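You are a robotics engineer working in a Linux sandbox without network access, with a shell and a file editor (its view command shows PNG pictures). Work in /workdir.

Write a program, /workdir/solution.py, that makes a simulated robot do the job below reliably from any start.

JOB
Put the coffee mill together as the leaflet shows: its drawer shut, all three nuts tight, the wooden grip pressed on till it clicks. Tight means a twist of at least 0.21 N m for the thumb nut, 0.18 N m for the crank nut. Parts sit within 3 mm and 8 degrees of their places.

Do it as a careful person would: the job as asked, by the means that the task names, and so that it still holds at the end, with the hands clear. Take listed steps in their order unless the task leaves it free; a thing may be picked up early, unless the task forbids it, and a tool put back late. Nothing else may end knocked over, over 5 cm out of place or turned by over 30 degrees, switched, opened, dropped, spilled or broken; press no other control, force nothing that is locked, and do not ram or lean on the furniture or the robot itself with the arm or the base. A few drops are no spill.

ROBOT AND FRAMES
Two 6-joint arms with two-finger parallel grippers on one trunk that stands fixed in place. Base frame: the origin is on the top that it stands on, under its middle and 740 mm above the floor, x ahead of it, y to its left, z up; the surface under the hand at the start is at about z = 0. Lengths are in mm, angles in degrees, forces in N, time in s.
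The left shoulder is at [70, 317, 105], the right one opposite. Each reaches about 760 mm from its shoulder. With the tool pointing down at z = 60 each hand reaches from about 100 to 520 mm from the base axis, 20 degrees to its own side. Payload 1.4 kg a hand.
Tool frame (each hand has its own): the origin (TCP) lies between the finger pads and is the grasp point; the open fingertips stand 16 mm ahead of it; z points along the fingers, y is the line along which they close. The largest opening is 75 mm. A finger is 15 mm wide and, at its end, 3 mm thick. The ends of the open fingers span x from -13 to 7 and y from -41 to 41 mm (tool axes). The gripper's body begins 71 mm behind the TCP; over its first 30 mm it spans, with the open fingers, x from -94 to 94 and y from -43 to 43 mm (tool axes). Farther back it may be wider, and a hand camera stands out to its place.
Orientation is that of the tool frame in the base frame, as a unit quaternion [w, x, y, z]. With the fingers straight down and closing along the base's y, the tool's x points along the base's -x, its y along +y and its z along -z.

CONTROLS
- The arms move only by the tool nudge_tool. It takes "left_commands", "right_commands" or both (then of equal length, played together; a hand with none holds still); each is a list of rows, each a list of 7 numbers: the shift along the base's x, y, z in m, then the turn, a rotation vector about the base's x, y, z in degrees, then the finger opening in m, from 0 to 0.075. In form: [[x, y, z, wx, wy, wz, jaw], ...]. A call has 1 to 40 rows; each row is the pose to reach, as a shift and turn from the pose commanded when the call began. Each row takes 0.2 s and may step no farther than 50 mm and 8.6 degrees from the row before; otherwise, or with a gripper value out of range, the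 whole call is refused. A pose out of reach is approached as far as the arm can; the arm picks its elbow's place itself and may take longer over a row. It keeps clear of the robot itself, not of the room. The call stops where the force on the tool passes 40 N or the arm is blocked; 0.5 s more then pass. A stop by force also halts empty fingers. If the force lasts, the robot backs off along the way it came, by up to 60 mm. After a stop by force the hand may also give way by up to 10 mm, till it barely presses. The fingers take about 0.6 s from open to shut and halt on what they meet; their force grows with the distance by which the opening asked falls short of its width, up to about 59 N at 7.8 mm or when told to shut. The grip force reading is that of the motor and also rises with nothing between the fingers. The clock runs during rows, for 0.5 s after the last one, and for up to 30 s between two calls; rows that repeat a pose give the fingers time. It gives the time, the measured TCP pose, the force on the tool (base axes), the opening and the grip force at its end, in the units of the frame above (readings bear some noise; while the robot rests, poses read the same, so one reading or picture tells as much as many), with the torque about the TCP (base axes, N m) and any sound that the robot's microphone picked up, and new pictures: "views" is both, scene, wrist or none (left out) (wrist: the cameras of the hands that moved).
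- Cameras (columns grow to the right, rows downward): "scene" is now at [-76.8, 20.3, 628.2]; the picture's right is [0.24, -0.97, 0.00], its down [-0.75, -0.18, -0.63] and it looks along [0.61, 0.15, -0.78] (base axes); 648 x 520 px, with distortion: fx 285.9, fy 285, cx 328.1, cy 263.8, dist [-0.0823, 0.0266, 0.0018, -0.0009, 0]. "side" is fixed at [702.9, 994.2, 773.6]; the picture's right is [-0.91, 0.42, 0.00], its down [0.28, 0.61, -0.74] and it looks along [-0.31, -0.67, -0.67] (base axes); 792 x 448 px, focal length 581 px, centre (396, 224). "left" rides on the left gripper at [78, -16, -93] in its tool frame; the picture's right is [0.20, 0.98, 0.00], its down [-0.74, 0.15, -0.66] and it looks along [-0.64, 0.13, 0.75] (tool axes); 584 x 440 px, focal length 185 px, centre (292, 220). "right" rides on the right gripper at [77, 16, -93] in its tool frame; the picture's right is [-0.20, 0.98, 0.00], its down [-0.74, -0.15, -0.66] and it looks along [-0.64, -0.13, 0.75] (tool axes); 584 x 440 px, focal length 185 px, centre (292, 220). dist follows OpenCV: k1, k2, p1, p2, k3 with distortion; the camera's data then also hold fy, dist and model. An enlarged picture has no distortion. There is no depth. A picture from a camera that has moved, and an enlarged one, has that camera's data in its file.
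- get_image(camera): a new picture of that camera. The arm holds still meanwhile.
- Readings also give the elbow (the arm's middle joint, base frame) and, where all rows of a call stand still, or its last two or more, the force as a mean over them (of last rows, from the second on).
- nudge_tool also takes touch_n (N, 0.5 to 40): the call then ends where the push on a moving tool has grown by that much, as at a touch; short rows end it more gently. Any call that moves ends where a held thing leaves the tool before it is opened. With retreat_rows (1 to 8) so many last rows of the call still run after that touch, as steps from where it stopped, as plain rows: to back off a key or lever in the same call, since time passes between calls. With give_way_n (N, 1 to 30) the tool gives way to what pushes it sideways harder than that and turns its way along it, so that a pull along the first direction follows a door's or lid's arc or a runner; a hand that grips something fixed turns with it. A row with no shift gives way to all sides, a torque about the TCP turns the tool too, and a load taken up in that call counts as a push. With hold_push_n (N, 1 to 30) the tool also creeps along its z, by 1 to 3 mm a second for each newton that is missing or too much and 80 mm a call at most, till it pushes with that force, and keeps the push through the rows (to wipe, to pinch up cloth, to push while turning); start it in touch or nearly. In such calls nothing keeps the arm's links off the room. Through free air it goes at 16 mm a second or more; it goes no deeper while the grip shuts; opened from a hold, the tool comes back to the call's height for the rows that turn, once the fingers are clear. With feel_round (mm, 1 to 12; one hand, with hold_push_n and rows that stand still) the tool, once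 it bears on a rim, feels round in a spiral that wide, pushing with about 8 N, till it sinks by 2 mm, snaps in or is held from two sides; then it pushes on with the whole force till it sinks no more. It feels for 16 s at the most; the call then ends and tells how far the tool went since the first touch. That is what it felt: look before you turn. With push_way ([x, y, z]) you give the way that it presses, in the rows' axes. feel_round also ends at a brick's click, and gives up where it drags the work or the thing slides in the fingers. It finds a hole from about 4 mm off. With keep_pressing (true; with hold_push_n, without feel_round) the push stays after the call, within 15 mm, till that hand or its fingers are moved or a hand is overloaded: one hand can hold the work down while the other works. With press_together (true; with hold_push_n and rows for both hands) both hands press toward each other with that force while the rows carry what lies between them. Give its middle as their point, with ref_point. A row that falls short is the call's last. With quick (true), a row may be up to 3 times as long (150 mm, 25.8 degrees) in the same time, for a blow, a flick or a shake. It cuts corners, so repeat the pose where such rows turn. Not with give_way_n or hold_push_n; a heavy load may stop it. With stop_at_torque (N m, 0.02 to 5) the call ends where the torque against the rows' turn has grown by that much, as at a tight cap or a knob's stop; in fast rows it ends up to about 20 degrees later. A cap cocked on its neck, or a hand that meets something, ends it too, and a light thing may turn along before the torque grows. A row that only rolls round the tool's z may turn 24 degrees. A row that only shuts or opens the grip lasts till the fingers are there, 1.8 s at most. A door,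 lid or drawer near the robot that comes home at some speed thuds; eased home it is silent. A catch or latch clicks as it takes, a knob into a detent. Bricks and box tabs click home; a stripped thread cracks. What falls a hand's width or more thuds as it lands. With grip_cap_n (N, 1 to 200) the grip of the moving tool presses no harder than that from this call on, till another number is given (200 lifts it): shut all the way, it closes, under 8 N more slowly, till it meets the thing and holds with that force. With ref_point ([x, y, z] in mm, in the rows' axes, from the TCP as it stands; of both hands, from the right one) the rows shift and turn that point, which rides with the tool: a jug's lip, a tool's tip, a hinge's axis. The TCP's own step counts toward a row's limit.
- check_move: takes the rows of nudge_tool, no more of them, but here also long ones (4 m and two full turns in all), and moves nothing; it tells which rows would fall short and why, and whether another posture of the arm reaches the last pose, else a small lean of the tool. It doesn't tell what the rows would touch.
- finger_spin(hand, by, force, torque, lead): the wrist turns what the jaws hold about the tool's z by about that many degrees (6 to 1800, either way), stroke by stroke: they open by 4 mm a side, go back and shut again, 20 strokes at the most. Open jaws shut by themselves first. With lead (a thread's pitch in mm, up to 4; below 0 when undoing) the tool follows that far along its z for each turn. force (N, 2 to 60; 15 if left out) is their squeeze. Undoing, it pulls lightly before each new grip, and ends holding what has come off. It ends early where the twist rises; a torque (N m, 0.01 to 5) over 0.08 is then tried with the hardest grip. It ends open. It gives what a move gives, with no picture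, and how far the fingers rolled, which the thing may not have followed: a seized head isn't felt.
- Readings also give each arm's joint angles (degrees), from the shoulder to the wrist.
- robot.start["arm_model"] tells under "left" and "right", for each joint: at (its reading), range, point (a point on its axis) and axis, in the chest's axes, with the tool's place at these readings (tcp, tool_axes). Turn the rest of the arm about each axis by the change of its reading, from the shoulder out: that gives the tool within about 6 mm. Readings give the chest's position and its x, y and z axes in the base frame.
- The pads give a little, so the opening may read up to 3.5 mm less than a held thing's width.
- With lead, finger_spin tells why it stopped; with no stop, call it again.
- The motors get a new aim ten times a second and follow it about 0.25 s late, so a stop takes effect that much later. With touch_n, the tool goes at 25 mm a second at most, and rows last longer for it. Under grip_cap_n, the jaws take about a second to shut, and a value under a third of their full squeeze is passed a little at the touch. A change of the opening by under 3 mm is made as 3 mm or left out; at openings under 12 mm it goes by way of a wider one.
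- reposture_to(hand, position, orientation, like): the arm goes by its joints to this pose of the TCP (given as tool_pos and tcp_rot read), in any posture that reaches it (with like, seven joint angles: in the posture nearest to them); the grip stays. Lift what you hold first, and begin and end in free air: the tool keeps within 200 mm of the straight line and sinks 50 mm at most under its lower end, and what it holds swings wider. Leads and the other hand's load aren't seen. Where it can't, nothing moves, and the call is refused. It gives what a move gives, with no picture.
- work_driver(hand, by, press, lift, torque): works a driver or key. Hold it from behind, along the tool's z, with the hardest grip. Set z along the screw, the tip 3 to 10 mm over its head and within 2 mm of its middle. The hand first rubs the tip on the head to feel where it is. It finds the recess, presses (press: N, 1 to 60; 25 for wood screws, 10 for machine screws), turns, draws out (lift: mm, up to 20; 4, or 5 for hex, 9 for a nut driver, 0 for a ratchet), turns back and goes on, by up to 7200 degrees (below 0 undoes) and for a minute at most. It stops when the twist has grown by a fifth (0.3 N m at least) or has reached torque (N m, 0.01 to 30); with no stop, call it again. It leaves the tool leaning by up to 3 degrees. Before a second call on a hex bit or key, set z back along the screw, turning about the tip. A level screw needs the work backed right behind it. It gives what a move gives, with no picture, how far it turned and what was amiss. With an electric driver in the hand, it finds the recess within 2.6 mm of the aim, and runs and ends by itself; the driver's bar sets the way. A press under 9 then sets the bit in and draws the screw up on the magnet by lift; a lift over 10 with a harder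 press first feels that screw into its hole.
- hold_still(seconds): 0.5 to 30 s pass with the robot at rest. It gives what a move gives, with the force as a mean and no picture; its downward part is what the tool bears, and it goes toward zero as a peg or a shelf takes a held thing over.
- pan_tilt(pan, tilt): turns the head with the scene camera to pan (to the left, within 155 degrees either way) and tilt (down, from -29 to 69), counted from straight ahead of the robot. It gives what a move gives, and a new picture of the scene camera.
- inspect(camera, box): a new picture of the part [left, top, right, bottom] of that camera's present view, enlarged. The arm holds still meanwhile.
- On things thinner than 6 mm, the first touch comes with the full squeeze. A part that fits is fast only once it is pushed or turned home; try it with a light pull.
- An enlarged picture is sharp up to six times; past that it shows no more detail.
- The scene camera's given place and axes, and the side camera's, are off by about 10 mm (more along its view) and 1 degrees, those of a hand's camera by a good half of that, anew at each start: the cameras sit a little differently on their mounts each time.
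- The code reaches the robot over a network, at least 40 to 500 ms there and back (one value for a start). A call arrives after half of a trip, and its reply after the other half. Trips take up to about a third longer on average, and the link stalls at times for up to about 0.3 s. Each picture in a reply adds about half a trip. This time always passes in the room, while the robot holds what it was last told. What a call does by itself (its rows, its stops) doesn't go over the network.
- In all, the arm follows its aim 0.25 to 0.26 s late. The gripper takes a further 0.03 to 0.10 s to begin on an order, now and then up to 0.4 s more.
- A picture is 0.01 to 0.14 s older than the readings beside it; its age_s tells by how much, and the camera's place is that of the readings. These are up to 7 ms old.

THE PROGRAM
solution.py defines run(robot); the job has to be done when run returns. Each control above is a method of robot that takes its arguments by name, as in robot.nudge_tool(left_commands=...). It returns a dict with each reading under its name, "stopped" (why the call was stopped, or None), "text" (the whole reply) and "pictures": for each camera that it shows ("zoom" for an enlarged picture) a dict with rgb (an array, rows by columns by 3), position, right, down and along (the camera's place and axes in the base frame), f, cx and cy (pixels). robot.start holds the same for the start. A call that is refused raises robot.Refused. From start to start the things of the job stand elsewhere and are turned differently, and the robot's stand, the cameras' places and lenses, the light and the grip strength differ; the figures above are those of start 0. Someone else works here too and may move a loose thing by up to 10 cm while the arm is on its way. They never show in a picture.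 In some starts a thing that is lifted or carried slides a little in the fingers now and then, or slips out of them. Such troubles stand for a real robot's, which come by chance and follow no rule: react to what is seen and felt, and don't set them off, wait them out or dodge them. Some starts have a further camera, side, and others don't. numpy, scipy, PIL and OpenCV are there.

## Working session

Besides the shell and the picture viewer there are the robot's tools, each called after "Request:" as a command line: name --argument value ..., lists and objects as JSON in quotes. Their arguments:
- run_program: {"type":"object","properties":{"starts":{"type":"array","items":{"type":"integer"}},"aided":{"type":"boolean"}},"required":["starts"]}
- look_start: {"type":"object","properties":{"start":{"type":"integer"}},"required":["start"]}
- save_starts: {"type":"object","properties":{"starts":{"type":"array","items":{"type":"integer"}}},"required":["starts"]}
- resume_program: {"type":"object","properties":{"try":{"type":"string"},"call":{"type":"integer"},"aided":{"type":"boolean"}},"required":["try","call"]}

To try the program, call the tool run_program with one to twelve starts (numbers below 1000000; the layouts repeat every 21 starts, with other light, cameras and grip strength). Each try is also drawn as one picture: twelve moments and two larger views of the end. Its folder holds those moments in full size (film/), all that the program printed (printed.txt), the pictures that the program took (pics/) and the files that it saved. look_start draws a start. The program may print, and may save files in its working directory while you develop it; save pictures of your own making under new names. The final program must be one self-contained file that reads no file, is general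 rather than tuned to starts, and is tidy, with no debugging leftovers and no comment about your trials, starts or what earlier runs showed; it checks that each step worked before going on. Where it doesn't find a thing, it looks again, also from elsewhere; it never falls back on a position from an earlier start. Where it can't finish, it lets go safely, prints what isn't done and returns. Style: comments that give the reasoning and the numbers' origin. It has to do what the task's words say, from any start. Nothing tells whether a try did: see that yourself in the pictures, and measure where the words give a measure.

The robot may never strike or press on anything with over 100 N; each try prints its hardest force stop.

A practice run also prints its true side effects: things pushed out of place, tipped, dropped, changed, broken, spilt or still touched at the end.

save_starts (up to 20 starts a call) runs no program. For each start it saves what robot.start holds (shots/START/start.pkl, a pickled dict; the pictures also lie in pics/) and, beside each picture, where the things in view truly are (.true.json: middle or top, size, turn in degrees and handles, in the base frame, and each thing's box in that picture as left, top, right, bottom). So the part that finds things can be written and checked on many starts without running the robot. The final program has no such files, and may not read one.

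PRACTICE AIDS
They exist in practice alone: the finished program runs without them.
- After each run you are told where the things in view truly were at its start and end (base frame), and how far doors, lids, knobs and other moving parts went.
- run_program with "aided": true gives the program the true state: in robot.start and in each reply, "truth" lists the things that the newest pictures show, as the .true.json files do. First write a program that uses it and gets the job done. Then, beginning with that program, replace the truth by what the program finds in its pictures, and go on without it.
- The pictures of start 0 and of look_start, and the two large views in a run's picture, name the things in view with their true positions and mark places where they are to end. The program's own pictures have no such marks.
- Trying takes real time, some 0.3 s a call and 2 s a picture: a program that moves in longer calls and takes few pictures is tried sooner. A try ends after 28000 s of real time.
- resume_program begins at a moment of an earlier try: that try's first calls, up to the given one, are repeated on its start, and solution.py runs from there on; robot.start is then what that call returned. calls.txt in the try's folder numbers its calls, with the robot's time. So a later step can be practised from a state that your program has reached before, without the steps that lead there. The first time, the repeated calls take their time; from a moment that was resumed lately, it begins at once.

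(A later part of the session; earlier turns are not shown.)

```bash
cd /workdir && cat src/l_hands.py
```

```text
# --------------------------------------------------------------------------------------
# Taking, moving and putting down.
# --------------------------------------------------------------------------------------

class Hands(Planner):
    def __init__(self, robot):
        super().__init__(robot)
        self.under_way = None

    def begin(self, way):
        """Give the way's arm, with the other one out of its way."""
        arm, self.under_way = self.arms[way.side], way
        self.park(arm.other, avoid=way.balls)
        for T in way.tight:
            if not arm.may_reach(T, way.grasp.opening):
                self.shunned.append((way.side, T, math.inf))
                raise Barred("the arm would meet the robot")
        return arm

    def vet(self, way):
        """Find out whether a way is barred before anything is picked up for it."""
        if way.tight:
            self.begin(way)

    def settle(self, arm, T, within=0.45, tries=6):
        """The joints stick and stop some 0.5 mm off, at random; nudge them till the TCP is at T."""
        for _ in range(tries):
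            if norm((T[:3, 3] - arm.T[:3, 3]) * (1, 1, 0.5)) < within:
                return
            arm.trim(0.7)
            arm.play([arm.command_for(T)] * 2)

    def sink(self, arm, T, speed=25):
        """Lower the hand to T. Gives whether it got there: the joints' friction alone leaves it
        up to 1.2 mm short, and beyond that the arm bears on something with 3 N for each mm."""
        arm.line(T, speed=speed, rest=1)
        if 1.0 < arm.T[2, 3] - T[2, 3] < 2.0:
            arm.line(shifted(T, -1.5 * Z), speed=speed, rest=1)
        return arm.T[2, 3] - T[2, 3] < 1.0

    def come_in(self, arm, T, via):
        """The last of the way to a grasp, after the hand's droop has been made good."""
        arm.trim()
        barred = "would meet" in arm.line(via, T, speed=60, rest=1)["text"]
        # Friction alone leaves it up to 8 mm off, but then each nudge helps.
        before, off = 9.0, norm(arm.T[:3, 3] - T[:3, 3])
        while 0.9 < off < before - 1:
            self.settle(arm, T, 0.9, 1)
            before, off = off, norm(arm.T[:3, 3] - T[:3, 3])
        if off > 3.5:
            arm.line(via, speed=60)
            raise Trouble("the arm would meet the robot" if barred else "the fingers meet something")

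    def close_on(self, arm, grasp, what, back=None, **options):
        """The pads give, so the opening reads about a millimetre under the width."""
        arm.grip(0, **options)
        if abs(arm.gap - grasp.width + 1) > 3:
            arm.grip(grasp.opening)
            arm.line(backed_off(arm.aimed, 30) if back is None else back, speed=60)
            raise Trouble(f"the fingers missed the {what}")

    def approach(self, arm, thing, way, distance=40):
        """Come near a thing on the table and look at it. Gives the way's goal as the hand's camera has it."""
        self.travel(arm, backed_off(way.goal @ way.grasp.tool, distance), way.grasp.opening)
        seen = self.sight_loose(thing, arm.side)
        if seen is None:
            self.forget(thing)
            raise Trouble(f"the {thing.kind.name} isn't where it was")
        before, T = thing.T, levelled(thing.kind, seen[1].T, thing.T)
        thing.lying, thing.doubt = shifted(T, (before - T)[2, 3] * Z), 3.0
        distance, angle = apart(before, thing.lying)
        if distance > 20 + thing.kind.radius / 5 or angle > 15:
            raise Trouble(f"the {thing.kind.name} has been moved")
        return T @ inv(before) @ way.goal

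    def take_thing(self, thing, way):
        arm, grasp = self.begin(way), way.grasp
        seen = self.approach(arm, thing, way)
        T = seen @ grasp.tool
        self.come_in(arm, T, backed_off(T, 20))
        self.close_on(arm, grasp, thing.kind.name)
        # Closing, the pads have centred it between them.
        hold = inv(arm.T) @ seen
        arm.held, arm.grasp, thing.holder = thing, grasp, arm
        arm.hold = shifted(hold, -(hold @ grasp.tool)[1, 3] * Y)
        arm.line(shifted(arm.aimed, 40 * Z) if thing.kind is SPINDLE else backed_off(arm.aimed, 32), speed=60, rest=1)
        arm.trim()
        self.check_hold(arm)

    @staticmethod
    def check_grip(arm):
        if arm.gap < arm.grasp.width - 4.5:
            raise Trouble(f"the {arm.held.kind.name} has slipped out")

    def check_hold(self, arm):
        """See that the thing is still in the fingers, and how."""
        self.check_grip(arm)
        return self.sight_held(arm) or self.sight_held(arm, slip=3)

    def let_go(self, arm, seat=None, more=10):
        thing = arm.held
        thing.seat, thing.holder, arm.held = seat, None, None
        arm.grip(min(75, arm.grasp.width + more))

    def put_down(self, way):
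        arm = self.begin(way)
        thing = arm.held
        self.travel(arm, backed_off(way.goal @ inv(arm.hold), 30))
        arm.trim()
        self.check_hold(arm)
        T = way.goal @ inv(arm.hold)
        arm.line(shifted(T, 5 * Z), speed=60)
        self.sink(arm, shifted(T, 0.5 * Z))
        thing.lying = levelled(thing.kind, thing.T, way.goal)
        thing.lying, thing.doubt = shifted(thing.lying, (way.goal - thing.lying)[2, 3] * Z), 3.0
        self.let_go(arm, more=14)
        arm.line(backed_off(arm.aimed, 35))
        arm.trim()

    def rake(self, thing, way):
        """Draw or push a thing along the table, and see how far it has come."""
        arm = self.begin(way)
        T = self.approach(arm, thing, way, 30) @ way.grasp.tool
        arm.trim()
        arm.line(shifted(T, 8 * Z), speed=40, rest=1)
        self.settle(arm, shifted(T, 8 * Z), 0.7, 3)
        arm.line(T, speed=20, rest=1)
        arm.line(shifted(T, way.extra), speed=25)
        arm.line(backed_off(shifted(T, way.extra), 30), rest=1)
        thing.lying, thing.doubt = shifted(thing.lying, way.extra / 2), 10.0
        seen = self.sight_loose(thing, arm.side)
        if seen:
            self.lay(thing, *seen)
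        else:
            self.forget(thing)
            raise Trouble(f"the {thing.kind.name} was lost from sight")

    def clear(self, way, keep_out=None, depth=0):
        """Move the first loose thing out of a way."""
        if depth > 2:
            raise Trouble("too much is in the way")
        self.shift(way.blockers[0], (), way.balls if keep_out is None else np.vstack([way.balls, keep_out]), depth + 1)

    def shift(self, thing, wanted=(), keep_out=None, depth=0):
        """Make one move toward having a thing where a wanted way can take it, or else out of the way."""
        judge = Judge(self, [thing])

        def holds_by(grasps):
            return ranked(way for side in SIDES for grasp in grasps for way in judge.picks(thing.kind, thing.T, side, grasp)[:1])

        far = min(norm(thing.middle - foot) for foot in ARM_FOOT.values()) > 560
        holds = holds_by(GRASPS[thing.kind] + SHIFTS.get(thing.kind, []))
        way = best(holds) or far and self.rake_way(thing)
        if not way:
            holds = holds_by(askew_grasps(thing.kind))
            way = best(holds) or self.push_way(thing)
        if way is None:
            raise Trouble(f"the {thing.kind.name} is out of reach")
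        if way.blockers:
            return self.clear(way, keep_out, depth)
        if not holds:
            return self.rake(thing, way)
        # A few of each arm's holds are enough to choose from.
        holds = [hold for side in SIDES for hold in [hold for hold in holds if hold.side == side and not hold.blockers][:4]]
        plan = self.put_aside_way(thing, holds, wanted, keep_out) or self.put_aside_way(thing, holds, (), keep_out)
        if plan is None:
            raise Trouble(f"there is no room for the {thing.kind.name}")
        self.vet(plan[1])
        self.take_thing(thing, plan[0])
        return self.put_down(plan[1])

    def put_away(self, arm):
        """Put what the hand holds down on a free spot."""
        hold = Way(arm.side, Grasp(arm.grasp.width, inv(arm.hold)), None, 0, None, [])
        plan = self.put_aside_way(arm.held, [hold])
        if plan is None:
            raise Trouble(f"there is no room for the {arm.held.kind.name}")
        self.put_down(plan[1])

    def fetch(self, kind, find_ways):
        """Get a part into a hand such that one of the ways to put it on is open. Gives that way."""
        for _ in range(14):
            ways = find_ways()
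            if not ways:
                raise Trouble(f"no hand can put the {kind.name} on")
            arm = next((arm for arm in self.arms.values() if arm.held), None)
            if arm:
                way = best(way for way in ways if way.side == arm.side and way.grasp is arm.grasp and arm.held.kind is kind)
                if way:
                    self.begin(way)
                    return way
                self.put_away(arm)
            things = [thing for thing in self.things if thing.kind is kind and thing.seat is None]
            if ways[0].blockers and ways[0].blockers[0] not in things:
                self.clear(ways[0])
                continue
            # Putting it down and taking it anew is worth 12 points of a way's score.
            good = [way for way in ways if set(way.blockers) <= set(things) and (way.score > ways[0].score - 12 or kind is SPINDLE)]
            options = [(way.score + pick.score, thing, way, pick) for thing in things for judge in [Judge(self, [thing])]
                       for way in good for pick in judge.picks(kind, thing.T, way.side, way.grasp)[:1]]
            if options:
                _, thing, way, pick = max(options, key=lambda option: option[0])
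                if not pick.blockers:
                    self.vet(way)
                    self.take_thing(thing, pick)
                    self.begin(way)
                    return way
                if thing.in_block:
                    self.clear(pick)
                    continue
            thing = min(things, key=lambda thing: norm(thing.middle - ARM_FOOT[ways[0].side]))
            if thing.in_block:
                raise Trouble("no hand reaches both the spindle and the case")
            self.shift(thing, good[:6] or ways[:1])
        raise Trouble(f"the {kind.name} couldn't be brought to hand")

    def slide_case(self, way):
        """The case drags with some 12 N, which bends the soft wrist by 10 degrees. So it goes by short
        steps, each aimed past its goal by most of what the joints are lagging."""
        arm, grasp = self.begin(way), way.grasp
        self.travel(arm, shifted(self.bearings.case() @ grasp.tool, 35 * Z), grasp.opening)
        self.find_case(arm.side)
        T = self.bearings.case() @ grasp.tool
        self.come_in(arm, T, shifted(T, 15 * Z))
        self.close_on(arm, grasp, CASE.name)
        hold = inv(arm.T) @ self.bearings.case()
        try:
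            for _ in range(70):
                now = arm.T @ hold
                now = flat(*now[:2, 3], yaw_of(now))
                self.bearings.forget_case(now, 6, 5)
                distance, angle = apart(now, way.goal)
                if distance < 5 and angle < 3 or arm.gap < grasp.width - 6:
                    break
                wanted = solve_arm(arm.side, between(now, way.goal, min(1, 12 / (distance + 1e-6), 5 / (angle + 1e-6))) @ inv(hold))
                aimed = solve_arm(arm.side, arm.aim)
                if wanted is None or aimed is None:
                    break
                aim = forward(arm.side, aimed + 0.9 * (wanted - arm.true_q))
                arm.play([between(arm.aim, aim, share) for share in (1 / 3, 2 / 3, 1)], pressing=True)
        finally:
            arm.line(arm.T, rest=1)
            arm.grip(grasp.opening)
            arm.line(shifted(arm.aimed, 35 * Z), rest=1)
            arm.trim()
        if not self.find_case(arm.side):
            self.park(arm)
            if not self.find_case("scene"):
                raise Trouble("the case was lost from sight")

    def next_slide(self, needs):
        """`needs` pairs what a slide should aim at with what is enough, the best pair first.
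        Gives the slide to make, or None if the case may stay."""
        for aim, enough in needs:
            if enough(self.bearings.case()):
                return None
            way = self.case_move(aim) or self.case_move(enough)
            if way:
                return way
        raise Trouble("there is no place for the case at which the hands can work")

    def place_case(self, *needs):
        for _ in range(12):
            way = self.next_slide(needs)
            if way is None:
                return
            judge = Judge(self)
            for _ in range(12):
                way.blockers = judge.in_the_way(way.balls)[0]
                if not way.blockers:
                    self.slide_case(way)
                    break
                self.clear(way)
                judge = Judge(self)
        raise Trouble("the case couldn't be brought within reach")
```

```bash
cd /workdir && sed -n 1,215p src/k_plan.py
```

```text
# --------------------------------------------------------------------------------------
# Planning: which arm, which grasp, from which side; and what has to make way first.
# --------------------------------------------------------------------------------------

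class Way:
    """One way to do something. `goal` is the pose of the thing to which the grasp applies;
    `balls` is the room that the arm needs, and `blockers` are the loose things in it. The tool's
    pose at the work is `tool`; the `tight` poses lie so near the robot that they may be barred."""

    def __init__(self, side, grasp, goal, score, balls, blockers, tool=None, tight=()):
        self.side, self.grasp, self.goal, self.tool, self.tight = side, grasp, goal, tool, list(tight)
        self.score, self.balls, self.blockers = score, balls, blockers
        self.extra = self.helper = self.turn = None


def ranked(ways):
    return sorted(filter(None, ways), key=lambda way: -way.score)


def best(ways):
    return next(iter(ranked(ways)), None)


class Judge:
    """Rates runs of tool poses. Fixed things rule a run out; loose ones only cost, since they can be moved.
    `mill` stands for the case and its parts, when the question is about another place or stage."""

    def __init__(self, bench, skip=(), mill=None):
        things = [thing for thing in bench.things if thing not in skip and not thing.holder]
        fixed = [thing.blocks() for thing in things if not thing.loose and (mill is None or thing.seat is None and thing.kind is not CASE)]
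        self.rooms = {side: Room(side, bench.bearings.mount(side)[:3, 3], fixed + (mill or []), None, bench.surroundings()) for side in SIDES}
        loose = [(thing, block) for thing in things if thing.loose for block in thing.blocks()]
        self.shunned = bench.shunned
        self.owners, self.blocks = [thing for thing, _ in loose], np.reshape([block for _, block in loose], (-1, 9))

    def in_the_way(self, balls):
        """The loose things within 5 mm of these balls, and the clearance of the rest."""
        near = np.nonzero(blocks_near(self.blocks, balls))[0]
        gaps = gaps_to(self.blocks[near], balls).min(0)
        return list(dict.fromkeys(self.owners[k] for k in near[gaps < 5])), gaps[gaps >= 5].min(initial=99)

    def rate(self, side, grasp, goal, poses, gap=None, load=None, margin=2):
        """The way through these poses, or None. A load counts at the first of them."""
        joints = []
        for T in poses:
            q = solve_arm(side, T)
            if q is None or (q < JOINT_LOW + 1).any() or (q > JOINT_HIGH - 1).any():
                return None
            joints.append(q)
        cost = grasp.cost + sum(cost for name, P, cost in self.shunned if name == side and any(
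            norm(P[:3, 3] - T[:3, 3]) < 25 and apart(P, T)[1] < 10 for T in poses))
        if cost == math.inf:
            return None
        room, swept, clear = self.rooms[side], [], 12.0
        for q in joints:
            swept.append(room.balls(q, grasp.opening if gap is None else gap, None if swept else load))
            gaps = room.gaps(q, swept[-1])
            # The fingers have to come close; only the rest of the arm earns by its clearance.
            clear = min(clear, gaps[:FINGERS.start].min(), gaps[FINGERS.stop:].min())
            if clear < margin or gaps[FINGERS].min() < -0.5:
                return None
        crowding = [room.crowding(balls) for balls in swept]
        swept, joints = np.vstack(swept), np.array(joints)
        blockers, rest = self.in_the_way(swept)
        spare = min((joints - JOINT_LOW).min(), (JOINT_HIGH - joints).min(), 20)
        # Within 20 mm of the robot, the controller bars about every other pose.
        cost += 0.15 * max(crowding) + 0.5 * max(max(crowding) - 35, 0) + 20 * len(blockers)
        score = min(clear, rest) + 0.4 * spare - 0.03 * np.abs(joints[0, 4:]).sum() - cost
        return Way(side, grasp, goal, score, swept, blockers, poses[0], itertools.compress(poses, crowding))

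    def picks(self, kind, T, side, grasp):
        """The ways to take a thing at T with this arm and grasp, best first."""
        if norm(T[:2, 3] - ARM_FOOT[side][:2]) > 860:
            return []
        ways = []
        for turn in likes(kind, T):
            tool = T @ turn @ grasp.tool
            poses = [tool, backed_off(tool, 40)] + [shifted(tool, 40 * Z)] * (kind is SPINDLE)
            ways.append(self.rate(side, grasp, T @ turn, poses))
        return ranked(ways)


def longest_arc(ways):
    """The longest unbroken run among ways that go once round, 10 degrees apart; 120 degrees are enough."""
    runs = [list(itertools.takewhile(bool, (ways + ways)[k:k + 13])) for k in range(len(ways))]
    return max(runs, key=lambda run: (len(run), sum(way.score for way in run)))


class Planner(Survey):
    def fitting_ways(self, kind, C, seats=None, crank=0.0):
        """For each arm and grasp, the best way to put a part on."""
        fitting, judge = FITTINGS[kind], Judge(self, mill=mill_blocks(C, kind, crank))
        seats = seats or [seat_of(kind, crank) @ turn for turn in likes(kind)]
        heights = [fitting.hover - fitting.seat, fitting.gates[-1] - fitting.seat, fitting.release - fitting.seat]
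        return ranked(best(judge.rate(side, grasp, seat, [shifted(C @ seat @ grasp.tool, h * Z) for h in heights], grasp.width + 10) for seat in seats)
                      for side in SIDES for grasp in GRASPS[kind])

    def facings(self, kind, C, side, grasp, judge, stud=0.0):
        """The ways to hold a nut, from all sides in the order in which it is turned."""
        fitting = FITTINGS[kind]
        seats = [seat_of(kind, stud=stud) @ flat(0, 0, -turn) for turn in range(0, 360, 10)]
        return [judge.rate(side, grasp, seat, [shifted(C @ seat @ grasp.tool, h * Z) for h in (0, fitting.release - fitting.seat + 4)], grasp.width + 10)
                for seat in seats]

    def stroke_way(self, kind, C, judge, arc):
        """The way to put a nut on in the middle of an arc and to turn it through that; `extra` is its span."""
        if len(arc) < 5:
            return None
        span, grasp, fitting = 10 * (len(arc) - 1), arc[0].grasp, FITTINGS[kind]
        goal = arc[0].goal @ flat(0, 0, -span / 2)
        way = judge.rate(arc[0].side, grasp, goal, [shifted(C @ goal @ grasp.tool, (fitting.hover - fitting.seat) * Z)], grasp.width + 10)
        if way:
            way.extra, way.score = span, np.mean([each.score for each in arc]) + span / 6
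            way.tool, way.tight = arc[len(arc) // 2].tool, way.tight + arc[0].tight + arc[-1].tight
            way.balls = np.vstack([way.balls] + [each.balls for each in arc[::2]])
            way.blockers = judge.in_the_way(way.balls)[0]
        return way

    def thumb_nut_ways(self, C, stud):
        judge = Judge(self, mill=mill_blocks(C, THUMB_NUT))
        return ranked(self.stroke_way(THUMB_NUT, C, judge, longest_arc(self.facings(THUMB_NUT, C, side, grasp, judge, stud)))
                      for side in SIDES for grasp in GRASPS[THUMB_NUT])

    def crank_grasp_ways(self, C, crank, grasps, before):
        """Ways to come at the crank's pin or grip along the fingers."""
        judge, P = Judge(self, mill=mill_blocks(C, before, crank)), C @ seat_of(CRANK, crank)
        return ranked(judge.rate(side, grasp, P, [P @ grasp.tool, P @ grasp.tool @ pose((0, 0, -40))], max(grasp.opening, 34))
                      for side in SIDES for grasp in grasps)

    def crank_nut_ways(self, C, crank):
        """The spindle would turn along, so the other hand has to hold the crank's pin: that is each way's `helper`."""
        judge, helpers, ways = Judge(self, mill=mill_blocks(C, CRANK_NUT, crank)), self.crank_grasp_ways(C, crank, PIN_GRASPS, CRANK_NUT), []
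        for side, grasp in itertools.product(SIDES, GRASPS[CRANK_NUT][4:]):
            around = self.facings(CRANK_NUT, C, side, grasp, judge)
            arcs = [(longest_arc([way if way and least_gap(way.balls[::3], helper.balls[::2]) > 22 else None for way in around]), helper)
                    for helper in helpers if helper.side != side and any(around)]
            for arc, helper in sorted(arcs, key=lambda pair: -3 * len(pair[0]) - pair[1].score)[:2]:
                way = self.stroke_way(CRANK_NUT, C, judge, arc)
                if way:
                    way.helper, way.score = helper, way.score + helper.score / 2
                    ways.append(way)
        return ranked(ways)

    def grip_ways(self, C, crank):
        """The ways to put the grip on its pin; none unless it can be squeezed home there as well."""
        return self.crank_grasp_ways(C, crank, SQUEEZES, None) and self.fitting_ways(GRIP, C, crank=crank)

    def drawer_ways(self, C):
        """The drawer is set on the plinth and pushed in till `extra` mm are left and the fingers near the case."""
        judge, ways = Judge(self, [self.the(DRAWER)], mill_blocks(C, DRAWER)), []
        for side, grasp in itertools.product(SIDES, GRASPS[DRAWER]):
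            load = balls_of(DRAWER)
            load[:, :3] = apply(inv(grasp.tool), load[:, :3])
            for left in (34, 48, 60, 72):
                start, end = (C @ DRAWER_SEAT @ pose((0, -out, 0)) @ grasp.tool for out in (104, left))
                way = judge.rate(side, grasp, DRAWER_SEAT, [shifted(start, 4 * Z), shifted(start, 30 * Z), end, backed_off(end, 35)], grasp.width + 10, load)
                if way:
                    way.extra, way.score = left, way.score - left / 12
                    ways.append(way)
                    break
        return ranked(ways)

    def shutting_ways(self, C, left):
        built = self.the(BURR).seat is not None
        judge = Judge(self, [self.the(DRAWER)], None if built else mill_blocks(C, DRAWER))
        ends = [C @ DRAWER_SEAT @ pose((0, -out, 0)) for out in (left + 6, 0)]
        return ranked(judge.rate(side, grasp, DRAWER_SEAT, [T for end in ends for T in (end @ grasp.tool, backed_off(end @ grasp.tool, 35))])
                      for side in SIDES for grasp in DRAWER_SHUTS)

    def suits_drawer(self, C):
        return bool(self.shutting_ways(C, 72) and self.drawer_ways(C))

    def crank_span(self, C, crank):
        """By how much a stroke could turn the crank nut with the crank pointing that way; 0 unless the grip can follow."""
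        return max((way.extra for way in self.grip_ways(C, crank) and self.crank_nut_ways(C, crank)), default=0)

    def suits_mill(self, C, span, cranks):
        """Whether every later step could be done with the case at C, the nuts turned by `span`
        degrees a stroke, and the crank pointing one of these ways."""
        spindle = self.the(SPINDLE)
        judge = Judge(self, [spindle])
        return (all(any(way.extra >= span for way in self.thumb_nut_ways(C, stud)) for stud in (-STUD_OUT, STUD_OUT))
                and any(self.crank_span(C, crank) >= span for crank in cranks)
                and any(judge.picks(SPINDLE, spindle.T, way.side, way.grasp) for way in self.fitting_ways(SPINDLE, C))
                and all(self.fitting_ways(kind, C) for kind in (BURR, WASHER, HOPPER, LOCK_RING)))

    def case_move(self, suits):
        """The least troublesome slide of the case to a place that suits, or None."""
        C, judge = self.bearings.case(), Judge(self, mill=[])
        # Its outline with the drawer's knob, as balls that stand 12 mm out for the slide's wandering.
        rim = np.array([(x, y, 22) for x in np.linspace(-68, 68, 8) for y in np.linspace(-75, 54, 8) if abs(x) > 60 or not -70 < y < 50])
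        fixed = np.vstack([judge.rooms["left"].solids, judge.rooms["left"].column, *self.surroundings()])
        options = []
        for dx, dy, turn in itertools.product(range(-210, 211, 35), range(-280, 281, 35), range(-150, 151, 25)):
            goal = flat(C[0, 3] + dx, C[1, 3] + dy, yaw_of(C) + turn)
            near, far = sorted(norm(goal[:2, 3] - foot[:2]) for foot in ARM_FOOT.values())
            if 230 < near < 440 and far < 740 and (dx or dy or turn):
                steps = [between(C, goal, share) for share in np.linspace(0, 1, 2 + int(math.hypot(dx, dy) / 30 + abs(turn) / 15))]
                balls = np.c_[np.vstack([apply(T, rim) for T in steps[1:]]), np.full(len(rim) * (len(steps) - 1), 22.0)]
                if gaps_to(fixed, balls).min() > 0 and self.on_table(balls[:, :3]).min() > 30:
                    # A stud behind the hopper is hard to get at, so they should stand side by side as the arm sees them.
                    askew = abs(unit(min((goal[:3, 3] - foot for foot in ARM_FOOT.values()), key=norm)) @ goal[:3, 0])
                    # The farther hand has to reach the crank, which is hard if that points outward.
                    outward = max(abs(goal[1, 3]) - 100, 0) * (goal[1, 3] * goal[1, 0] > 0)
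                    cost = (math.hypot(dx, dy) / 12 + abs(turn) / 8 + abs(near - 340) / 8 + 12 * askew + outward / 4
                            + 8 * len(judge.in_the_way(balls)[0]))
                    options.append((cost, steps, balls))
        refused = []
        for _, steps, balls in sorted(options, key=lambda option: option[0]):
            goal = steps[-1]
            if any(distance < 40 and angle < 20 for distance, angle in (apart(goal, T) for T in refused)):
                continue
            way = best(judge.rate(side, grasp, goal, [T @ grasp.tool for T in steps] + [shifted(T @ grasp.tool, 35 * Z) for T in (C, goal)])
```

```bash
cd /workdir && sed -n 1,75p src/h_bench.py; grep -n "    def " src/h_bench.py; sed -n '/def sight_loose/,$p' src/h_bench.py; sed -n '/def recover/,$p' src/m_mill.py
```

```text
# --------------------------------------------------------------------------------------
# The bench: where the things are, and looking at them with the hand cameras.
# --------------------------------------------------------------------------------------

class Thing:
    """A part. It lies loose on the table, is held by an arm, or sits in the case."""

    def __init__(self, kind, T, bench):
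        self.kind, self.bench, self.lying = kind, bench, T
        self.seat = self.holder = None          # its pose in the case's frame; the arm that holds it
        self.turned = 0.0                       # how far a nut has been screwed on
        self.doubt = 5.0                        # how far off its place on the table may be
        self.faint = False                      # whether it was made out only poorly, or in part
        self.unsure = False                     # whether it is being looked for elsewhere, too

    def placed(self, x=None):
        """Its pose under a state of the calibration."""
        bearings = self.bench.bearings
        if self.holder:
            return bearings.tool(self.holder.side, self.holder.q, x) @ self.holder.hold
        if self.kind is CASE:
            return bearings.case(x)
        return self.lying if self.seat is None else bearings.case(x) @ self.seat

    T = property(placed)

    @property
    def middle(self):
        return apply(self.T, self.kind.middle)

    @property
    def loose(self):
        """Whether it may be picked up and put aside."""
        return self.seat is None and not self.holder and not self.in_block and self.kind not in (CASE, BLOCK, LEAFLET)

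    @property
    def in_block(self):
        return self.kind is SPINDLE and self.seat is None and not self.holder and tilt_of(self.lying) < 20

    def blocks(self):
        if tilt_of(self.T) < 20:
            return placed_blocks(self.kind.blocks, flat(*self.T[:2, 3], yaw_of(self.T), self.T[2, 3]))
        # Tipped over, it takes up the box that holds it.
        frame = flat(*self.middle[:2], heading(self.T[:3, 2]))
        points = apply(inv(frame) @ self.T, self.kind.mesh.points)
        return placed_blocks([slab(*np.c_[points.min(0), points.max(0)].ravel())], frame)


def levelled(kind, T, rough):
    """A fitted pose, turned about its middle till it lies as the rough one does."""
    about = apply(rough, kind.middle)
    if tilt_of(rough) > 60:
        turn = heading(T[:3, 2]) - heading(rough[:3, 2])
    else:
        turn = yaw_of(T) - yaw_of(rough) if kind.period else 0
    return shifted(turned(rough, turn * Z, about), apply(T, kind.middle) - about)


def on_the_table(view, kind, T, rough):
    """A fitted pose, levelled and moved along the line of sight till it is as low as the rough one."""
    eye, middle = view.camera[:3, 3], apply(T, kind.middle)
    return shifted(levelled(kind, T, rough), (middle - eye) * (apply(rough, kind.middle) - middle)[2] / (middle - eye)[2])


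class Bench(Rig):
    def __init__(self, robot):
        super().__init__(robot)
        self.things = []
        self.table_tints = {name: table_tint(View(picture)) for name, picture in self.lenses.items()}
        self.shunned = []                   # (side, tool pose, cost) of ways that were barred or went wrong
        self.front_evidence = 0.0           # how much better the case has fitted than its mirror image

    def surroundings(self):
10:    def __init__(self, kind, T, bench):
18:    def placed(self, x=None):
30:    def middle(self):
34:    def loose(self):
39:    def in_block(self):
42:    def blocks(self):
68:    def __init__(self, robot):
75:    def surroundings(self):
79:    def the(self, kind):
82:    def arm_balls(self, side, q, gap):
88:    def room(self, arm, skip=(), extra=()):
94:    def travel(self, arm, T, jaw=None, pace=1.0):
106:    def others_than(self, *things, near=None):
111:    def look(self, name, points=None, around=0.0):
114:    def look_at(self, thing, name, around):
117:    def blank_arms(self, view):
126:    def colours(self, view, without=()):
139:    def cover(colours, thing):
146:    def spare(self, name, thing):
151:    def sight_case(self, name, least=0.45):
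166:    def sight_fingers(self, arm):
174:    def sight_loose(self, thing, name):
181:        def fitted(guess, prior):
187:        def guesses():
202:    def sight_seated(self, thing, name, shift, turn):
211:    def sight_spindle(self, name):
223:    def sight_held(self, arm, slip=1.0, tilt=3.0):
236:    def sight_tilt(self, arm):
    def sight_loose(self, thing, name):
        """Fit a thing on the table about where it is thought to be. Gives the view and the fit, or None."""
        kind, T = thing.kind, thing.T
        view = self.look_at(thing, name, self.spare(name, thing) + 2.5 * thing.doubt)
        colours, others = self.colours(view, [thing]), self.others_than(thing, near=thing.middle)
        blurred = self.bearings.doubt(view, thing.placed, thing.middle)

        def fitted(guess, prior):
            # Far from the case, a hand may be up to 5 mm higher or lower than the calibration has it.
            fits = [locate(view, kind.mesh, guess, prior + spread((0, 0, up), (up / 8, up / 8, 0)), apply(guess, kind.middle), others, tries=4, restarts=6)
                    for up in ((0.3,) if name == "scene" else (0.8, 4))]
            return fits[-1] if fits[-1].cover > fits[0].cover + 0.06 or fits[0].strain > 4 else fits[0]

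        def guesses():
            yield T, blurred + spread((thing.doubt, thing.doubt, 0), (0.2, 0.2, 1.5 * thing.doubt))
            # Failing that, its colours show where to begin.
            stance = pose(-T[:3, 3] * (1, 1, 0)) @ T
            for blob in colours.blobs()[:4] if thing.loose else ():
                if colours.area(kind.paint, blob) > 0.2 * kind.paint_area:
                    for _, guess in colours.guess(kind, stance, blob)[:2]:
                        yield guess, blurred / 4 + spread((2, 2, 1), (0.2, 0.2, 6))

        for fit in itertools.starmap(fitted, guesses()):
            # The spindle is too thin to show a colour.
            if fit.cover > 0.4 and fit.strain < 6 and (kind is SPINDLE or colours.agreement(kind.mesh, fit.T)[0][0] > 0.3):
                return view, fit
        return None

    def sight_seated(self, thing, name, shift, turn):
        """Fit a part that is on the mill, allowing it so much play. Gives the fit, or None."""
        kind = thing.kind
        view = self.look_at(thing, name, 8 + 2.5 * np.max(shift))
        pivot = thing.T[:3, 3]
        prior = self.bearings.doubt(view, thing.placed, pivot) + spread(shift, turn, self.bearings.case()) + spread(0.7, 0.2)
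        fit = locate(view, kind.mesh, thing.T, prior, pivot, self.others_than(thing, near=thing.middle), tries=4, restarts=6)
        return fit if fit.cover > 0.4 and fit.count > 40 and fit.strain < 5 else None

    def sight_spindle(self, name):
        """The spindle leans by up to 5 degrees, most of all under the crank. Gives its top as the
        rings and the hub around it show it, or None."""
        stack = [thing for thing in self.things if thing.kind in (SPINDLE, GRIND_RING, LOCK_RING, CRANK) and thing.seat is not None]
        C = self.bearings.case()
        mesh = join([SPINDLE_END] + [(CRANK_HUB if thing.kind is CRANK else thing.kind.mesh).at(pose((0, 0, FITTINGS[thing.kind].seat)))
                                     for thing in stack if thing.kind is not SPINDLE])
        view, foot = self.look(name, apply(C, mesh.points), 25), apply(C, (0, 0, SPINDLE_FOOT))
        prior = self.bearings.doubt(view, self.bearings.case, foot) + spread(1.2, (1.2, 1.2, 0))
        fit = locate(view, mesh, C, prior, foot, self.others_than(*stack, near=foot), tries=4, restarts=8)
        return apply(fit.T, (0, 0, SPINDLE_TOP)) if fit.cover > 0.4 and fit.strain < 5 else None

    def sight_held(self, arm, slip=1.0, tilt=3.0):
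        """Measure how the thing sits in the fingers. The pads fix its sideways place, but it
        may have slid on them or turned about the line on which they close."""
        thing = arm.held
        view = self.look_at(thing, arm.side, 4 + 4 * slip)
        prior = spread((0.15 * slip, 0.6, 1.5 * slip), (1.0, tilt * slip, 1.5), rz(heading(arm.T[:3, 1]) - 90))
        fit = locate(view, thing.kind.mesh, thing.T, prior, apply(arm.T, (0, 0, 8)), self.others_than(thing, near=thing.middle),
                     tries=3, restarts=6)
        if fit.cover < 0.4:
            return None
        arm.hold = inv(arm.T) @ fit.T
        return fit

    def sight_tilt(self, arm):
        """A hand's own camera hardly tells whether a thin rod tilts toward it, so another one is asked."""
        thing, pivot, closing = arm.held, apply(arm.T, (0, 0, 8)), arm.T[:3, 1]
        for name in ("scene", arm.other.side):
            view = self.look_at(thing, name, 12)
            prior = self.bearings.doubt(view, thing.placed, pivot) + spread(1.0, (0.3, 3, 0.3), rz(heading(closing) - 90))
            fit = locate(view, thing.kind.mesh, thing.T, prior, pivot, self.others_than(thing, near=thing.middle), tries=4, restarts=4)
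            if fit.cover > 0.5 and closing @ fit.covariance[3:, 3:] @ closing < 1:
                arm.hold = inv(arm.T) @ turned(thing.T, closing * (fit.step[3:] @ closing), pivot)
                self.sight_held(arm, tilt=0.3)
                return fit
        return None
    def recover(self):
        """After a trouble: take fresh readings, and give up for lost what has left the fingers."""
        for arm in self.arms.values():
            arm.trim()
            arm.play([arm.aim])
            if arm.held and arm.gap < arm.grasp.width - 4.5:
                self.things.remove(arm.held)
                arm.held = None

    def insist(self, step, *arguments):
        """Try a step up to ten times; a move that the controller turned down counts a third.
        A way that went wrong is liked less after that."""
        troubles = bars = 0
        while True:
            self.under_way = None
            try:
                if troubles:
                    self.recover()
                if step != self.survey:
                    self.check_things()
                while True:
                    try:
                        return step(*arguments)
                    except Barred as bar:
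                        self.troubled(bar)
                        bars += 1
                        if bars > 60:
                            raise
            except Exception as trouble:        # a fit or a plan may also fail numerically, and work from the next picture
                print(f"Trouble: {trouble}")
                self.troubled(trouble)
                turned_down = "meet the robot" in str(trouble) and not isinstance(trouble, Barred)
                troubles += 1 / 3 if turned_down else 1
                if troubles >= 10:
                    raise
                if self.under_way:
                    self.shunned.append((self.under_way.side, self.under_way.tool, math.inf if self.under_way.tight and turned_down else 6))

    def troubled(self, trouble):
        pass

    def steps(self):
        def mill(span, cranks=(0,)):
            return lambda C: self.suits_mill(C, span, cranks)

        def both(C):
            return self.suits_drawer(C) and mill(70)(C)

        # A slide isn't exact, so it aims at something to spare. The leaflet has the crank over the right-hand thumb nut.
        other_cranks = (0, 90, 180, 270)
        return [("find the parts", self.survey),
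                ("make way for the drawer", self.place_case, (both, self.suits_drawer)),
                ("put the drawer in", self.insert_drawer),
                ("shut the drawer", self.shut_drawer),
                ("bring the case within reach", self.place_case, (mill(70), mill(50)), (mill(70, other_cranks), mill(50, other_cranks))),
                *((f"put the {kind.name} on", self.fit, kind) for kind in (BURR, SPINDLE, WASHER, CONE, SLEEVE, HOPPER)),
                ("tighten the first thumb nut", self.fasten_thumb_nut, -STUD_OUT),
                ("tighten the second thumb nut", self.fasten_thumb_nut, STUD_OUT),
                *((f"put the {kind.name} on", self.fit, kind) for kind in (COVER, GRIND_RING, LOCK_RING)),
                ("put the crank arm on", self.fit_crank),
                ("tighten the crank nut", self.fasten_crank_nut),
                ("press the wooden grip on", self.fit_grip),
                ("see that the drawer is still shut", self.check_drawer)]

    def stand_clear(self):
        """Put down whatever is held, and draw both hands back."""
        for arm in self.arms.values():
            try:
                self.recover()
                if arm.held:
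                    self.put_away(arm)
                self.park(arm)
            except Exception as trouble:
                print(f"The {arm.side} hand couldn't be cleared: {trouble}")


def run(robot):
    mill = Mill(robot)
    steps = mill.steps()
    try:
        while steps:
            mill.insist(*steps[0][1:])
            print("Done:", steps.pop(0)[0])
    except Exception:
        print("Not done:", "; ".join(step[0] for step in steps))
    mill.stand_clear()
```

```bash
cd /workdir && sed -n '215,$p' src/k_plan.py; sed -n '75,165p' src/h_bench.py; grep -n "def tilt_of\|def yaw_of\|def heading\|def tool_rot\|def turned" -A4 src/a_geom.py src/f_room.py | head -60
```

```text
            way = best(judge.rate(side, grasp, goal, [T @ grasp.tool for T in steps] + [shifted(T @ grasp.tool, 35 * Z) for T in (C, goal)])
                       for side in SIDES for grasp in CASE_GRASPS)
            if way and suits(goal):
                way.balls = np.vstack([way.balls, balls])
                way.blockers = judge.in_the_way(way.balls)[0]
                return way
            refused += [goal] * bool(way)
            if len(refused) > 30:
                break
        return None

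    def spots(self, thing, keep_out, sides):
        """Free places on the table, the handiest for these arms first."""
        radius = thing.kind.radius if tilt_of(thing.kind.stances[0]) < 20 else thing.kind.height / 2 + 4
        cells = np.array([(x, y, 10, radius) for x in range(-60, 700, 25) for y in range(-800, 801, 25)], float)
        cells = cells[self.on_table(cells) > radius + 35]
        blocks = [other.blocks() for other in self.things if other is not thing and not other.holder]
        blocks += [placed_blocks(POLE, np.eye(4)), *self.surroundings()] + [placed_blocks(FOOT, flat(*foot[:2])) for foot in ARM_FOOT.values()]
        free = gaps_to(np.vstack(blocks), cells).min(1)
        if keep_out is not None:
            low = keep_out[keep_out[:, 2] - keep_out[:, 3] < thing.kind.height + 15]
            gaps = np.linalg.norm(cells[:, None, :2] - low[:, :2], axis=2) - low[:, 3]
            free = np.minimum(free, gaps.min(1, initial=999) - radius + 8)
        reaches = np.array([np.linalg.norm(cells[:, :2] - ARM_FOOT[side][:2], axis=1) for side in sides])
        cost = (np.maximum(np.abs(reaches - 370) - 70, 0).sum(0) + 0.15 * np.linalg.norm(cells[:, :2] - thing.middle[:2], axis=1) - 2 * np.minimum(free, 60)
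                + 2 * np.maximum(170 - np.linalg.norm(cells[:, :2] - self.the(CASE).middle[:2], axis=1), 0))
        taken = []
        for k in np.argsort(cost):
            if free[k] > 20 and reaches.max(0)[k] < 660 and all(norm(cells[k, :2] - before) > 45 for before in taken):
                taken.append(cells[k, :2])
                yield cells[k, :2]

    def put_aside_way(self, thing, holds, wanted=(), keep_out=None):
        """How to put a thing down so that one of the wanted ways can take it from there. `holds` are the
        ways in which it can be picked up now. Gives the hold and the put, or None."""
        kind, judge, found = thing.kind, Judge(self, [thing]), []
        stance = kind.stances[0]
        stance = pose(-apply(stance, kind.middle) * (1, 1, 0)) @ stance
        for sides in dict.fromkeys(frozenset([hold.side] + [way.side for way in wanted[:1]]) for hold in holds):
            feasible = 0
            for spot in itertools.islice(self.spots(thing, keep_out, sides), 30):
                onward, count = {}, len(found)
                for hold, yaw in itertools.product([hold for hold in holds if hold.side in sides], ROUND):
                    T = flat(*spot, yaw) @ stance
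                    put = judge.rate(hold.side, hold.grasp, T, [T @ hold.grasp.tool, backed_off(T @ hold.grasp.tool, 40)])
                    if put and not put.blockers:
                        key = yaw % (kind.period or 1) if tilt_of(stance) < 20 else yaw
                        if key not in onward:
                            onward[key] = max((pick.score + way.score for way in wanted for pick in judge.picks(kind, T, way.side, way.grasp)[:1]
                                               if not pick.blockers), default=None if wanted else 0)
                        if onward[key] is not None:
                            found.append((hold.score + put.score + onward[key] - feasible, hold, put))
                feasible += len(found) > count
                if feasible == 4:
                    break
        return max(found, key=lambda option: option[0])[1:] if found else None

    def rake_way(self, thing):
        """With the hand rolled over, the camera no longer limits the lean and the arm reaches some 40 mm
        farther. A corner of the shut fingers then drops into a hole and draws the thing in by `extra`."""
        judge, ways = Judge(self, [thing]), []
        for side, (hole, radius), roll, lean, short in itertools.product(SIDES, HOOKS.get(thing.kind, ()), (-55, 55, -65, 65, -80, 80), range(40, 73), (0, 1.5, 3)):
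            hole = apply(thing.T, hole)
            if norm(hole - ARM_FOOT[side]) < 600:
                continue
            outward = unit((hole - ARM_FOOT[side]) * (1, 1, 0))
            R = tool_rot(heading(outward), lean) @ rz(roll)
            corner = min(TIP_CORNERS @ R.T, key=lambda point: point[2])
            tool = pose(hole + (max(9 - radius, -radius / 3) - short) * outward - 0.4 * radius * Z - corner, R)
            lane = np.array([(*(thing.middle - share * outward)[:2], 10, thing.kind.radius) for share in (15, 30)])
            way = judge.rate(side, Grasp(0, inv(thing.T) @ tool, lean / 2 + 4 * short + 3 * (abs(roll) < 60), 0), thing.T, [tool, backed_off(tool, 30), shifted(tool, -35 * outward)], margin=0)
            if way:
                way.extra, way.balls = -35 * outward, np.vstack([way.balls, lane])
                way.blockers = judge.in_the_way(way.balls)[0]
                ways.append(way)
        return best(ways)

    def push_way(self, thing):
        """A thing that lies too near the robot or the leaflet to be gripped is pushed out by `extra`.
        The shut fingertips meet it at its foot, so that it doesn't tip; the hand may stand any way."""
        judge, own, ways = Judge(self, [thing]), thing.blocks(), []
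        fixed, hand = np.vstack([judge.rooms["left"].solids, judge.rooms["left"].column]), hand_balls(0, vec(78, 0, -93))
        for direction in map(along, range(0, 360, 20)):
            lane = np.array([(*(thing.middle + share * direction)[:2], 14, 0) for share in range(-100, 46)])
            rooms, start = gaps_to(fixed, lane[100:]).min(1), lane[:100][gaps_to(own, lane[:100] * (1, 1, 0.3, 1)).min(1) > 9][-1]
            if rooms[-1] < rooms[0] + 6 or rooms.min() < rooms[0] - 2 or self.on_table(lane[-1]) < 40:
                continue
            for facing, lean, roll in itertools.product(range(0, 360, 30), (10, 30, 50, 65), (0, 90, 180, 270)):
                R = tool_rot(facing, lean) @ rz(roll)
                tool = pose(vec(*start[:2], 3) - R @ FINGER_TIP * (1, 1, 0) - (TIP_CORNERS @ R[2]).min() * Z, R)
                balls = np.vstack([np.c_[apply(T, hand[:, :3]), hand[:, 3]] for T in (tool, shifted(tool, 8 * Z), backed_off(tool, 20))])
                gaps, touching = (gaps_to(own, placed).min(1) for placed in (balls, balls[:len(hand)] + (*7 * direction, 0)))
                if gaps.min() < 2 or (balls[:len(hand)][touching < 0, 2] > 12).any():
                    continue
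                for side in SIDES:
                    way = judge.rate(side, Grasp(0, inv(thing.T) @ tool, 0, 0), thing.T,
                                     [tool, backed_off(tool, 30), shifted(tool, 45 * direction), backed_off(shifted(tool, 45 * direction), 30)])
                    if way:
                        way.extra, way.balls = 45 * direction, np.vstack([way.balls, lane[115::15] + (0, 0, 0, thing.kind.radius)])
                        way.blockers = judge.in_the_way(way.balls)[0]
                        way.score += (rooms[-1] - rooms[0]) / 3
                        ways.append(way)
        return best(ways)

    def swing_way(self, crank, turn, grasps, before):
        """The hold that takes the crank farthest through a turn; `extra` is the tool's poses on the way."""
        C, ways = self.bearings.case(), []
        marks = np.linspace(0, turn, math.ceil(abs(turn) / 12) + 1)[1:]
        judges = [Judge(self, mill=mill_blocks(C, before, crank + mark)) for mark in marks]
        for start, share in itertools.product(self.crank_grasp_ways(C, crank, grasps, before)[:40], (0, 0.7)):
            way = Way(start.side, start.grasp, start.goal, start.score, start.balls, [], start.tool, start.tight)
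            way.extra = []
            for mark, judge in zip(marks, judges):
                # The pin turns between the pads, so the hand needn't turn all the way with the crank.
                P = C @ seat_of(CRANK, crank + mark)
                tool = turned(P @ start.grasp.tool, (share - 1) * mark * Z, apply(P, (CRANK_THROW, 0, 0)))
                step = judge.rate(start.side, start.grasp, P, [tool, tool @ pose((0, 0, -30))], 40)
                if not step or step.blockers:
                    break
                way.extra.append(tool)
                way.tight += step.tight[:1]
                way.score, way.balls, way.turn = way.score + 10, np.vstack([way.balls, step.balls]), mark
            ways += [way] * bool(way.extra)
        return best(ways)
    def surroundings(self):
        """Blocks to keep out of, besides the things."""
        return []

    def the(self, kind):
        return next(thing for thing in self.things if thing.kind is kind)

    def arm_balls(self, side, q, gap):
        """A whole arm, more coarsely."""
        links, T = link_balls(side, q)
        hand = hand_balls(gap, self.bearings.mount(side)[:3, 3])[::-3]
        return np.vstack([links, np.c_[apply(T, hand[:, :3]), hand[:, 3] + 5]])

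    def room(self, arm, skip=(), extra=()):
        other = arm.other
        blocks = [thing.blocks() for thing in self.things if thing not in skip and thing is not arm.held]
        return Room(arm.side, self.bearings.mount(arm.side)[:3, 3], blocks + list(extra),
                    self.arm_balls(other.side, other.true_q, other.gap), self.surroundings())

    def travel(self, arm, T, jaw=None, pace=1.0):
        """Go to a pose by a path that keeps clear of everything."""
        load = None
        if arm.held:
            load = balls_of(arm.held.kind)
            load[:, :3] = apply(arm.hold, load[:, :3])
        goal = solve_arm(arm.side, T)
        path = None if goal is None else self.room(arm).path(arm.true_q, goal, arm.gap if jaw is None else max(arm.gap, jaw), load)
        if path is None:
            raise Trouble("there is no free path")
        arm.follow(path, pace, jaw, rest=1)

    def others_than(self, *things, near=None):
        """The meshes that may hide something near a point."""
        return [(other.kind.mesh, other.T) for other in self.things
                if other not in things and norm((other.middle - near)[:2]) < 140 + other.kind.radius]

    def look(self, name, points=None, around=0.0):
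        return self.blank_arms(super().look(name, points, around))

    def look_at(self, thing, name, around):
        return self.look(name, apply(thing.T, thing.kind.mesh.points), max(around, thing.kind.margin))

    def blank_arms(self, view):
        for side, arm in self.arms.items():
            links, T = link_balls(side, arm.true_q)
            hand = hand_balls(arm.gap, self.bearings.mount(side)[:3, 3])
            hand[:, :3] = apply(T, hand[:, :3])
            for balls in (links[:5], links[4:6], links[5:10]) + (() if side == view.name else (links[9:], hand[:-8], hand[-8:])):
                fill(view.blind, view, (balls[:, None, :3] + balls[:, 3:, None] * SPHERE).reshape(-1, 3), grow=4)
        return view

    def colours(self, view, without=()):
        """A view's colours, with the robot and the known things covered."""
        colours = Colours(view, self.table_tints[view.name])
        for mesh in view.hiders:
            fill(colours.covered, view, apply(view.camera, mesh.points), mesh.faces, 1.5)
        for mesh in FIXTURES:
            fill(colours.covered, view, mesh.points, grow=5)
        for thing in self.things:
            if thing not in without:
                self.cover(colours, thing)
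        return colours

    @staticmethod
    def cover(colours, thing):
        mesh = thing.kind.mesh
        if thing.kind is LEAFLET:
            fill(colours.covered, colours.view, apply(thing.T, np.vstack([mesh.points, [(-210, 195, 0), (210, 195, 0)]])), grow=8)
        else:
            fill(colours.covered, colours.view, apply(thing.T, mesh.points), mesh.faces, 3.5)

    def spare(self, name, thing):
        """Millimetres to leave around a thing so that it is surely in an enlarged picture."""
        doubt = self.bearings.doubt(Viewpoint(name, self.given(name), self.bearings), thing.placed, thing.middle)
        return 4 + 3 * math.sqrt(np.trace(doubt[:3, :3]) / 3)

    def sight_case(self, name, least=0.45):
        """Learn from a picture of the case. Gives the fit, or None."""
        case = self.the(CASE)
        view = self.look_at(case, name, self.spare(name, case))
        others = self.others_than(case, near=case.middle)
        fit = self.bearings.learn(view, CASE.mesh, self.bearings.case, others, least=least)
        if fit and self.front_evidence < 0.5 and not any(thing.seat is not None for thing in self.things):
            # Only the plinth, the label and the drawer's opening tell its front from its back.
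            both = [refine([view], CASE.mesh, fit.T @ flat(0, 0, turn), spread(0.5, 0.2), case.middle, others) for turn in (0, 180)]
            self.front_evidence += both[0].cover - both[1].cover
            if self.front_evidence < 0:
                self.bearings.x[Bearings.PLACE[2]] += 180
                self.front_evidence *= -1
        return fit

src/a_geom.py:85:def turned(T, turn, about):
src/a_geom.py-86-    """T turned by a rotation vector (base axes) about a point."""
src/a_geom.py-87-    R = rot(turn)
src/a_geom.py-88-    return pose(about + R @ (T[:3, 3] - about), R @ T[:3, :3])
src/a_geom.py-89-
--
src/a_geom.py:101:def heading(v):
src/a_geom.py-102-    return math.degrees(math.atan2(v[1], v[0]))
src/a_geom.py-103-
src/a_geom.py-104-
src/a_geom.py-105-def along(angle):
--
src/a_geom.py:109:def yaw_of(T):
src/a_geom.py-110-    return heading(T[:3, 0])
src/a_geom.py-111-
src/a_geom.py-112-
src/a_geom.py:113:def tilt_of(T):
src/a_geom.py-114-    return math.degrees(math.acos(np.clip(T[2, 2], -1, 1)))
src/a_geom.py-115-
src/a_geom.py-116-
src/a_geom.py:117:def tool_rot(facing, lean=0.0):
src/a_geom.py-118-    """Tool axes with the jaws closing level. The hand camera looks toward `facing`; a positive
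src/a_geom.py-119-    lean tips the fingers that way too (camera low), a negative one lifts the camera."""
src/a_geom.py-120-    return rz(facing) @ ry(180 - lean)
src/a_geom.py-121-
```

```bash
cd /workdir && ./mk && python3 -c "import ast;ast.parse(open('solution.py').read())" && tail -5 solution.py
```

```text
    except Trouble as e: log('FAILED',_at(b),e); print('FAILED',e)
    except Exception: log('CRASH',_at(b),traceback.format_exc()); print('CRASH'); return
    b.stand_clear(); report(b); import resource; log('FINISHED',_at(b),'rss',resource.getrusage(resource.RUSAGE_SELF).ru_maxrss//1024,'cpu %.0f'%time.process_time(),'real %.0f'%(time.time()-_T0))
def run(robot):
    drive(Mill(Spy(robot)))
```

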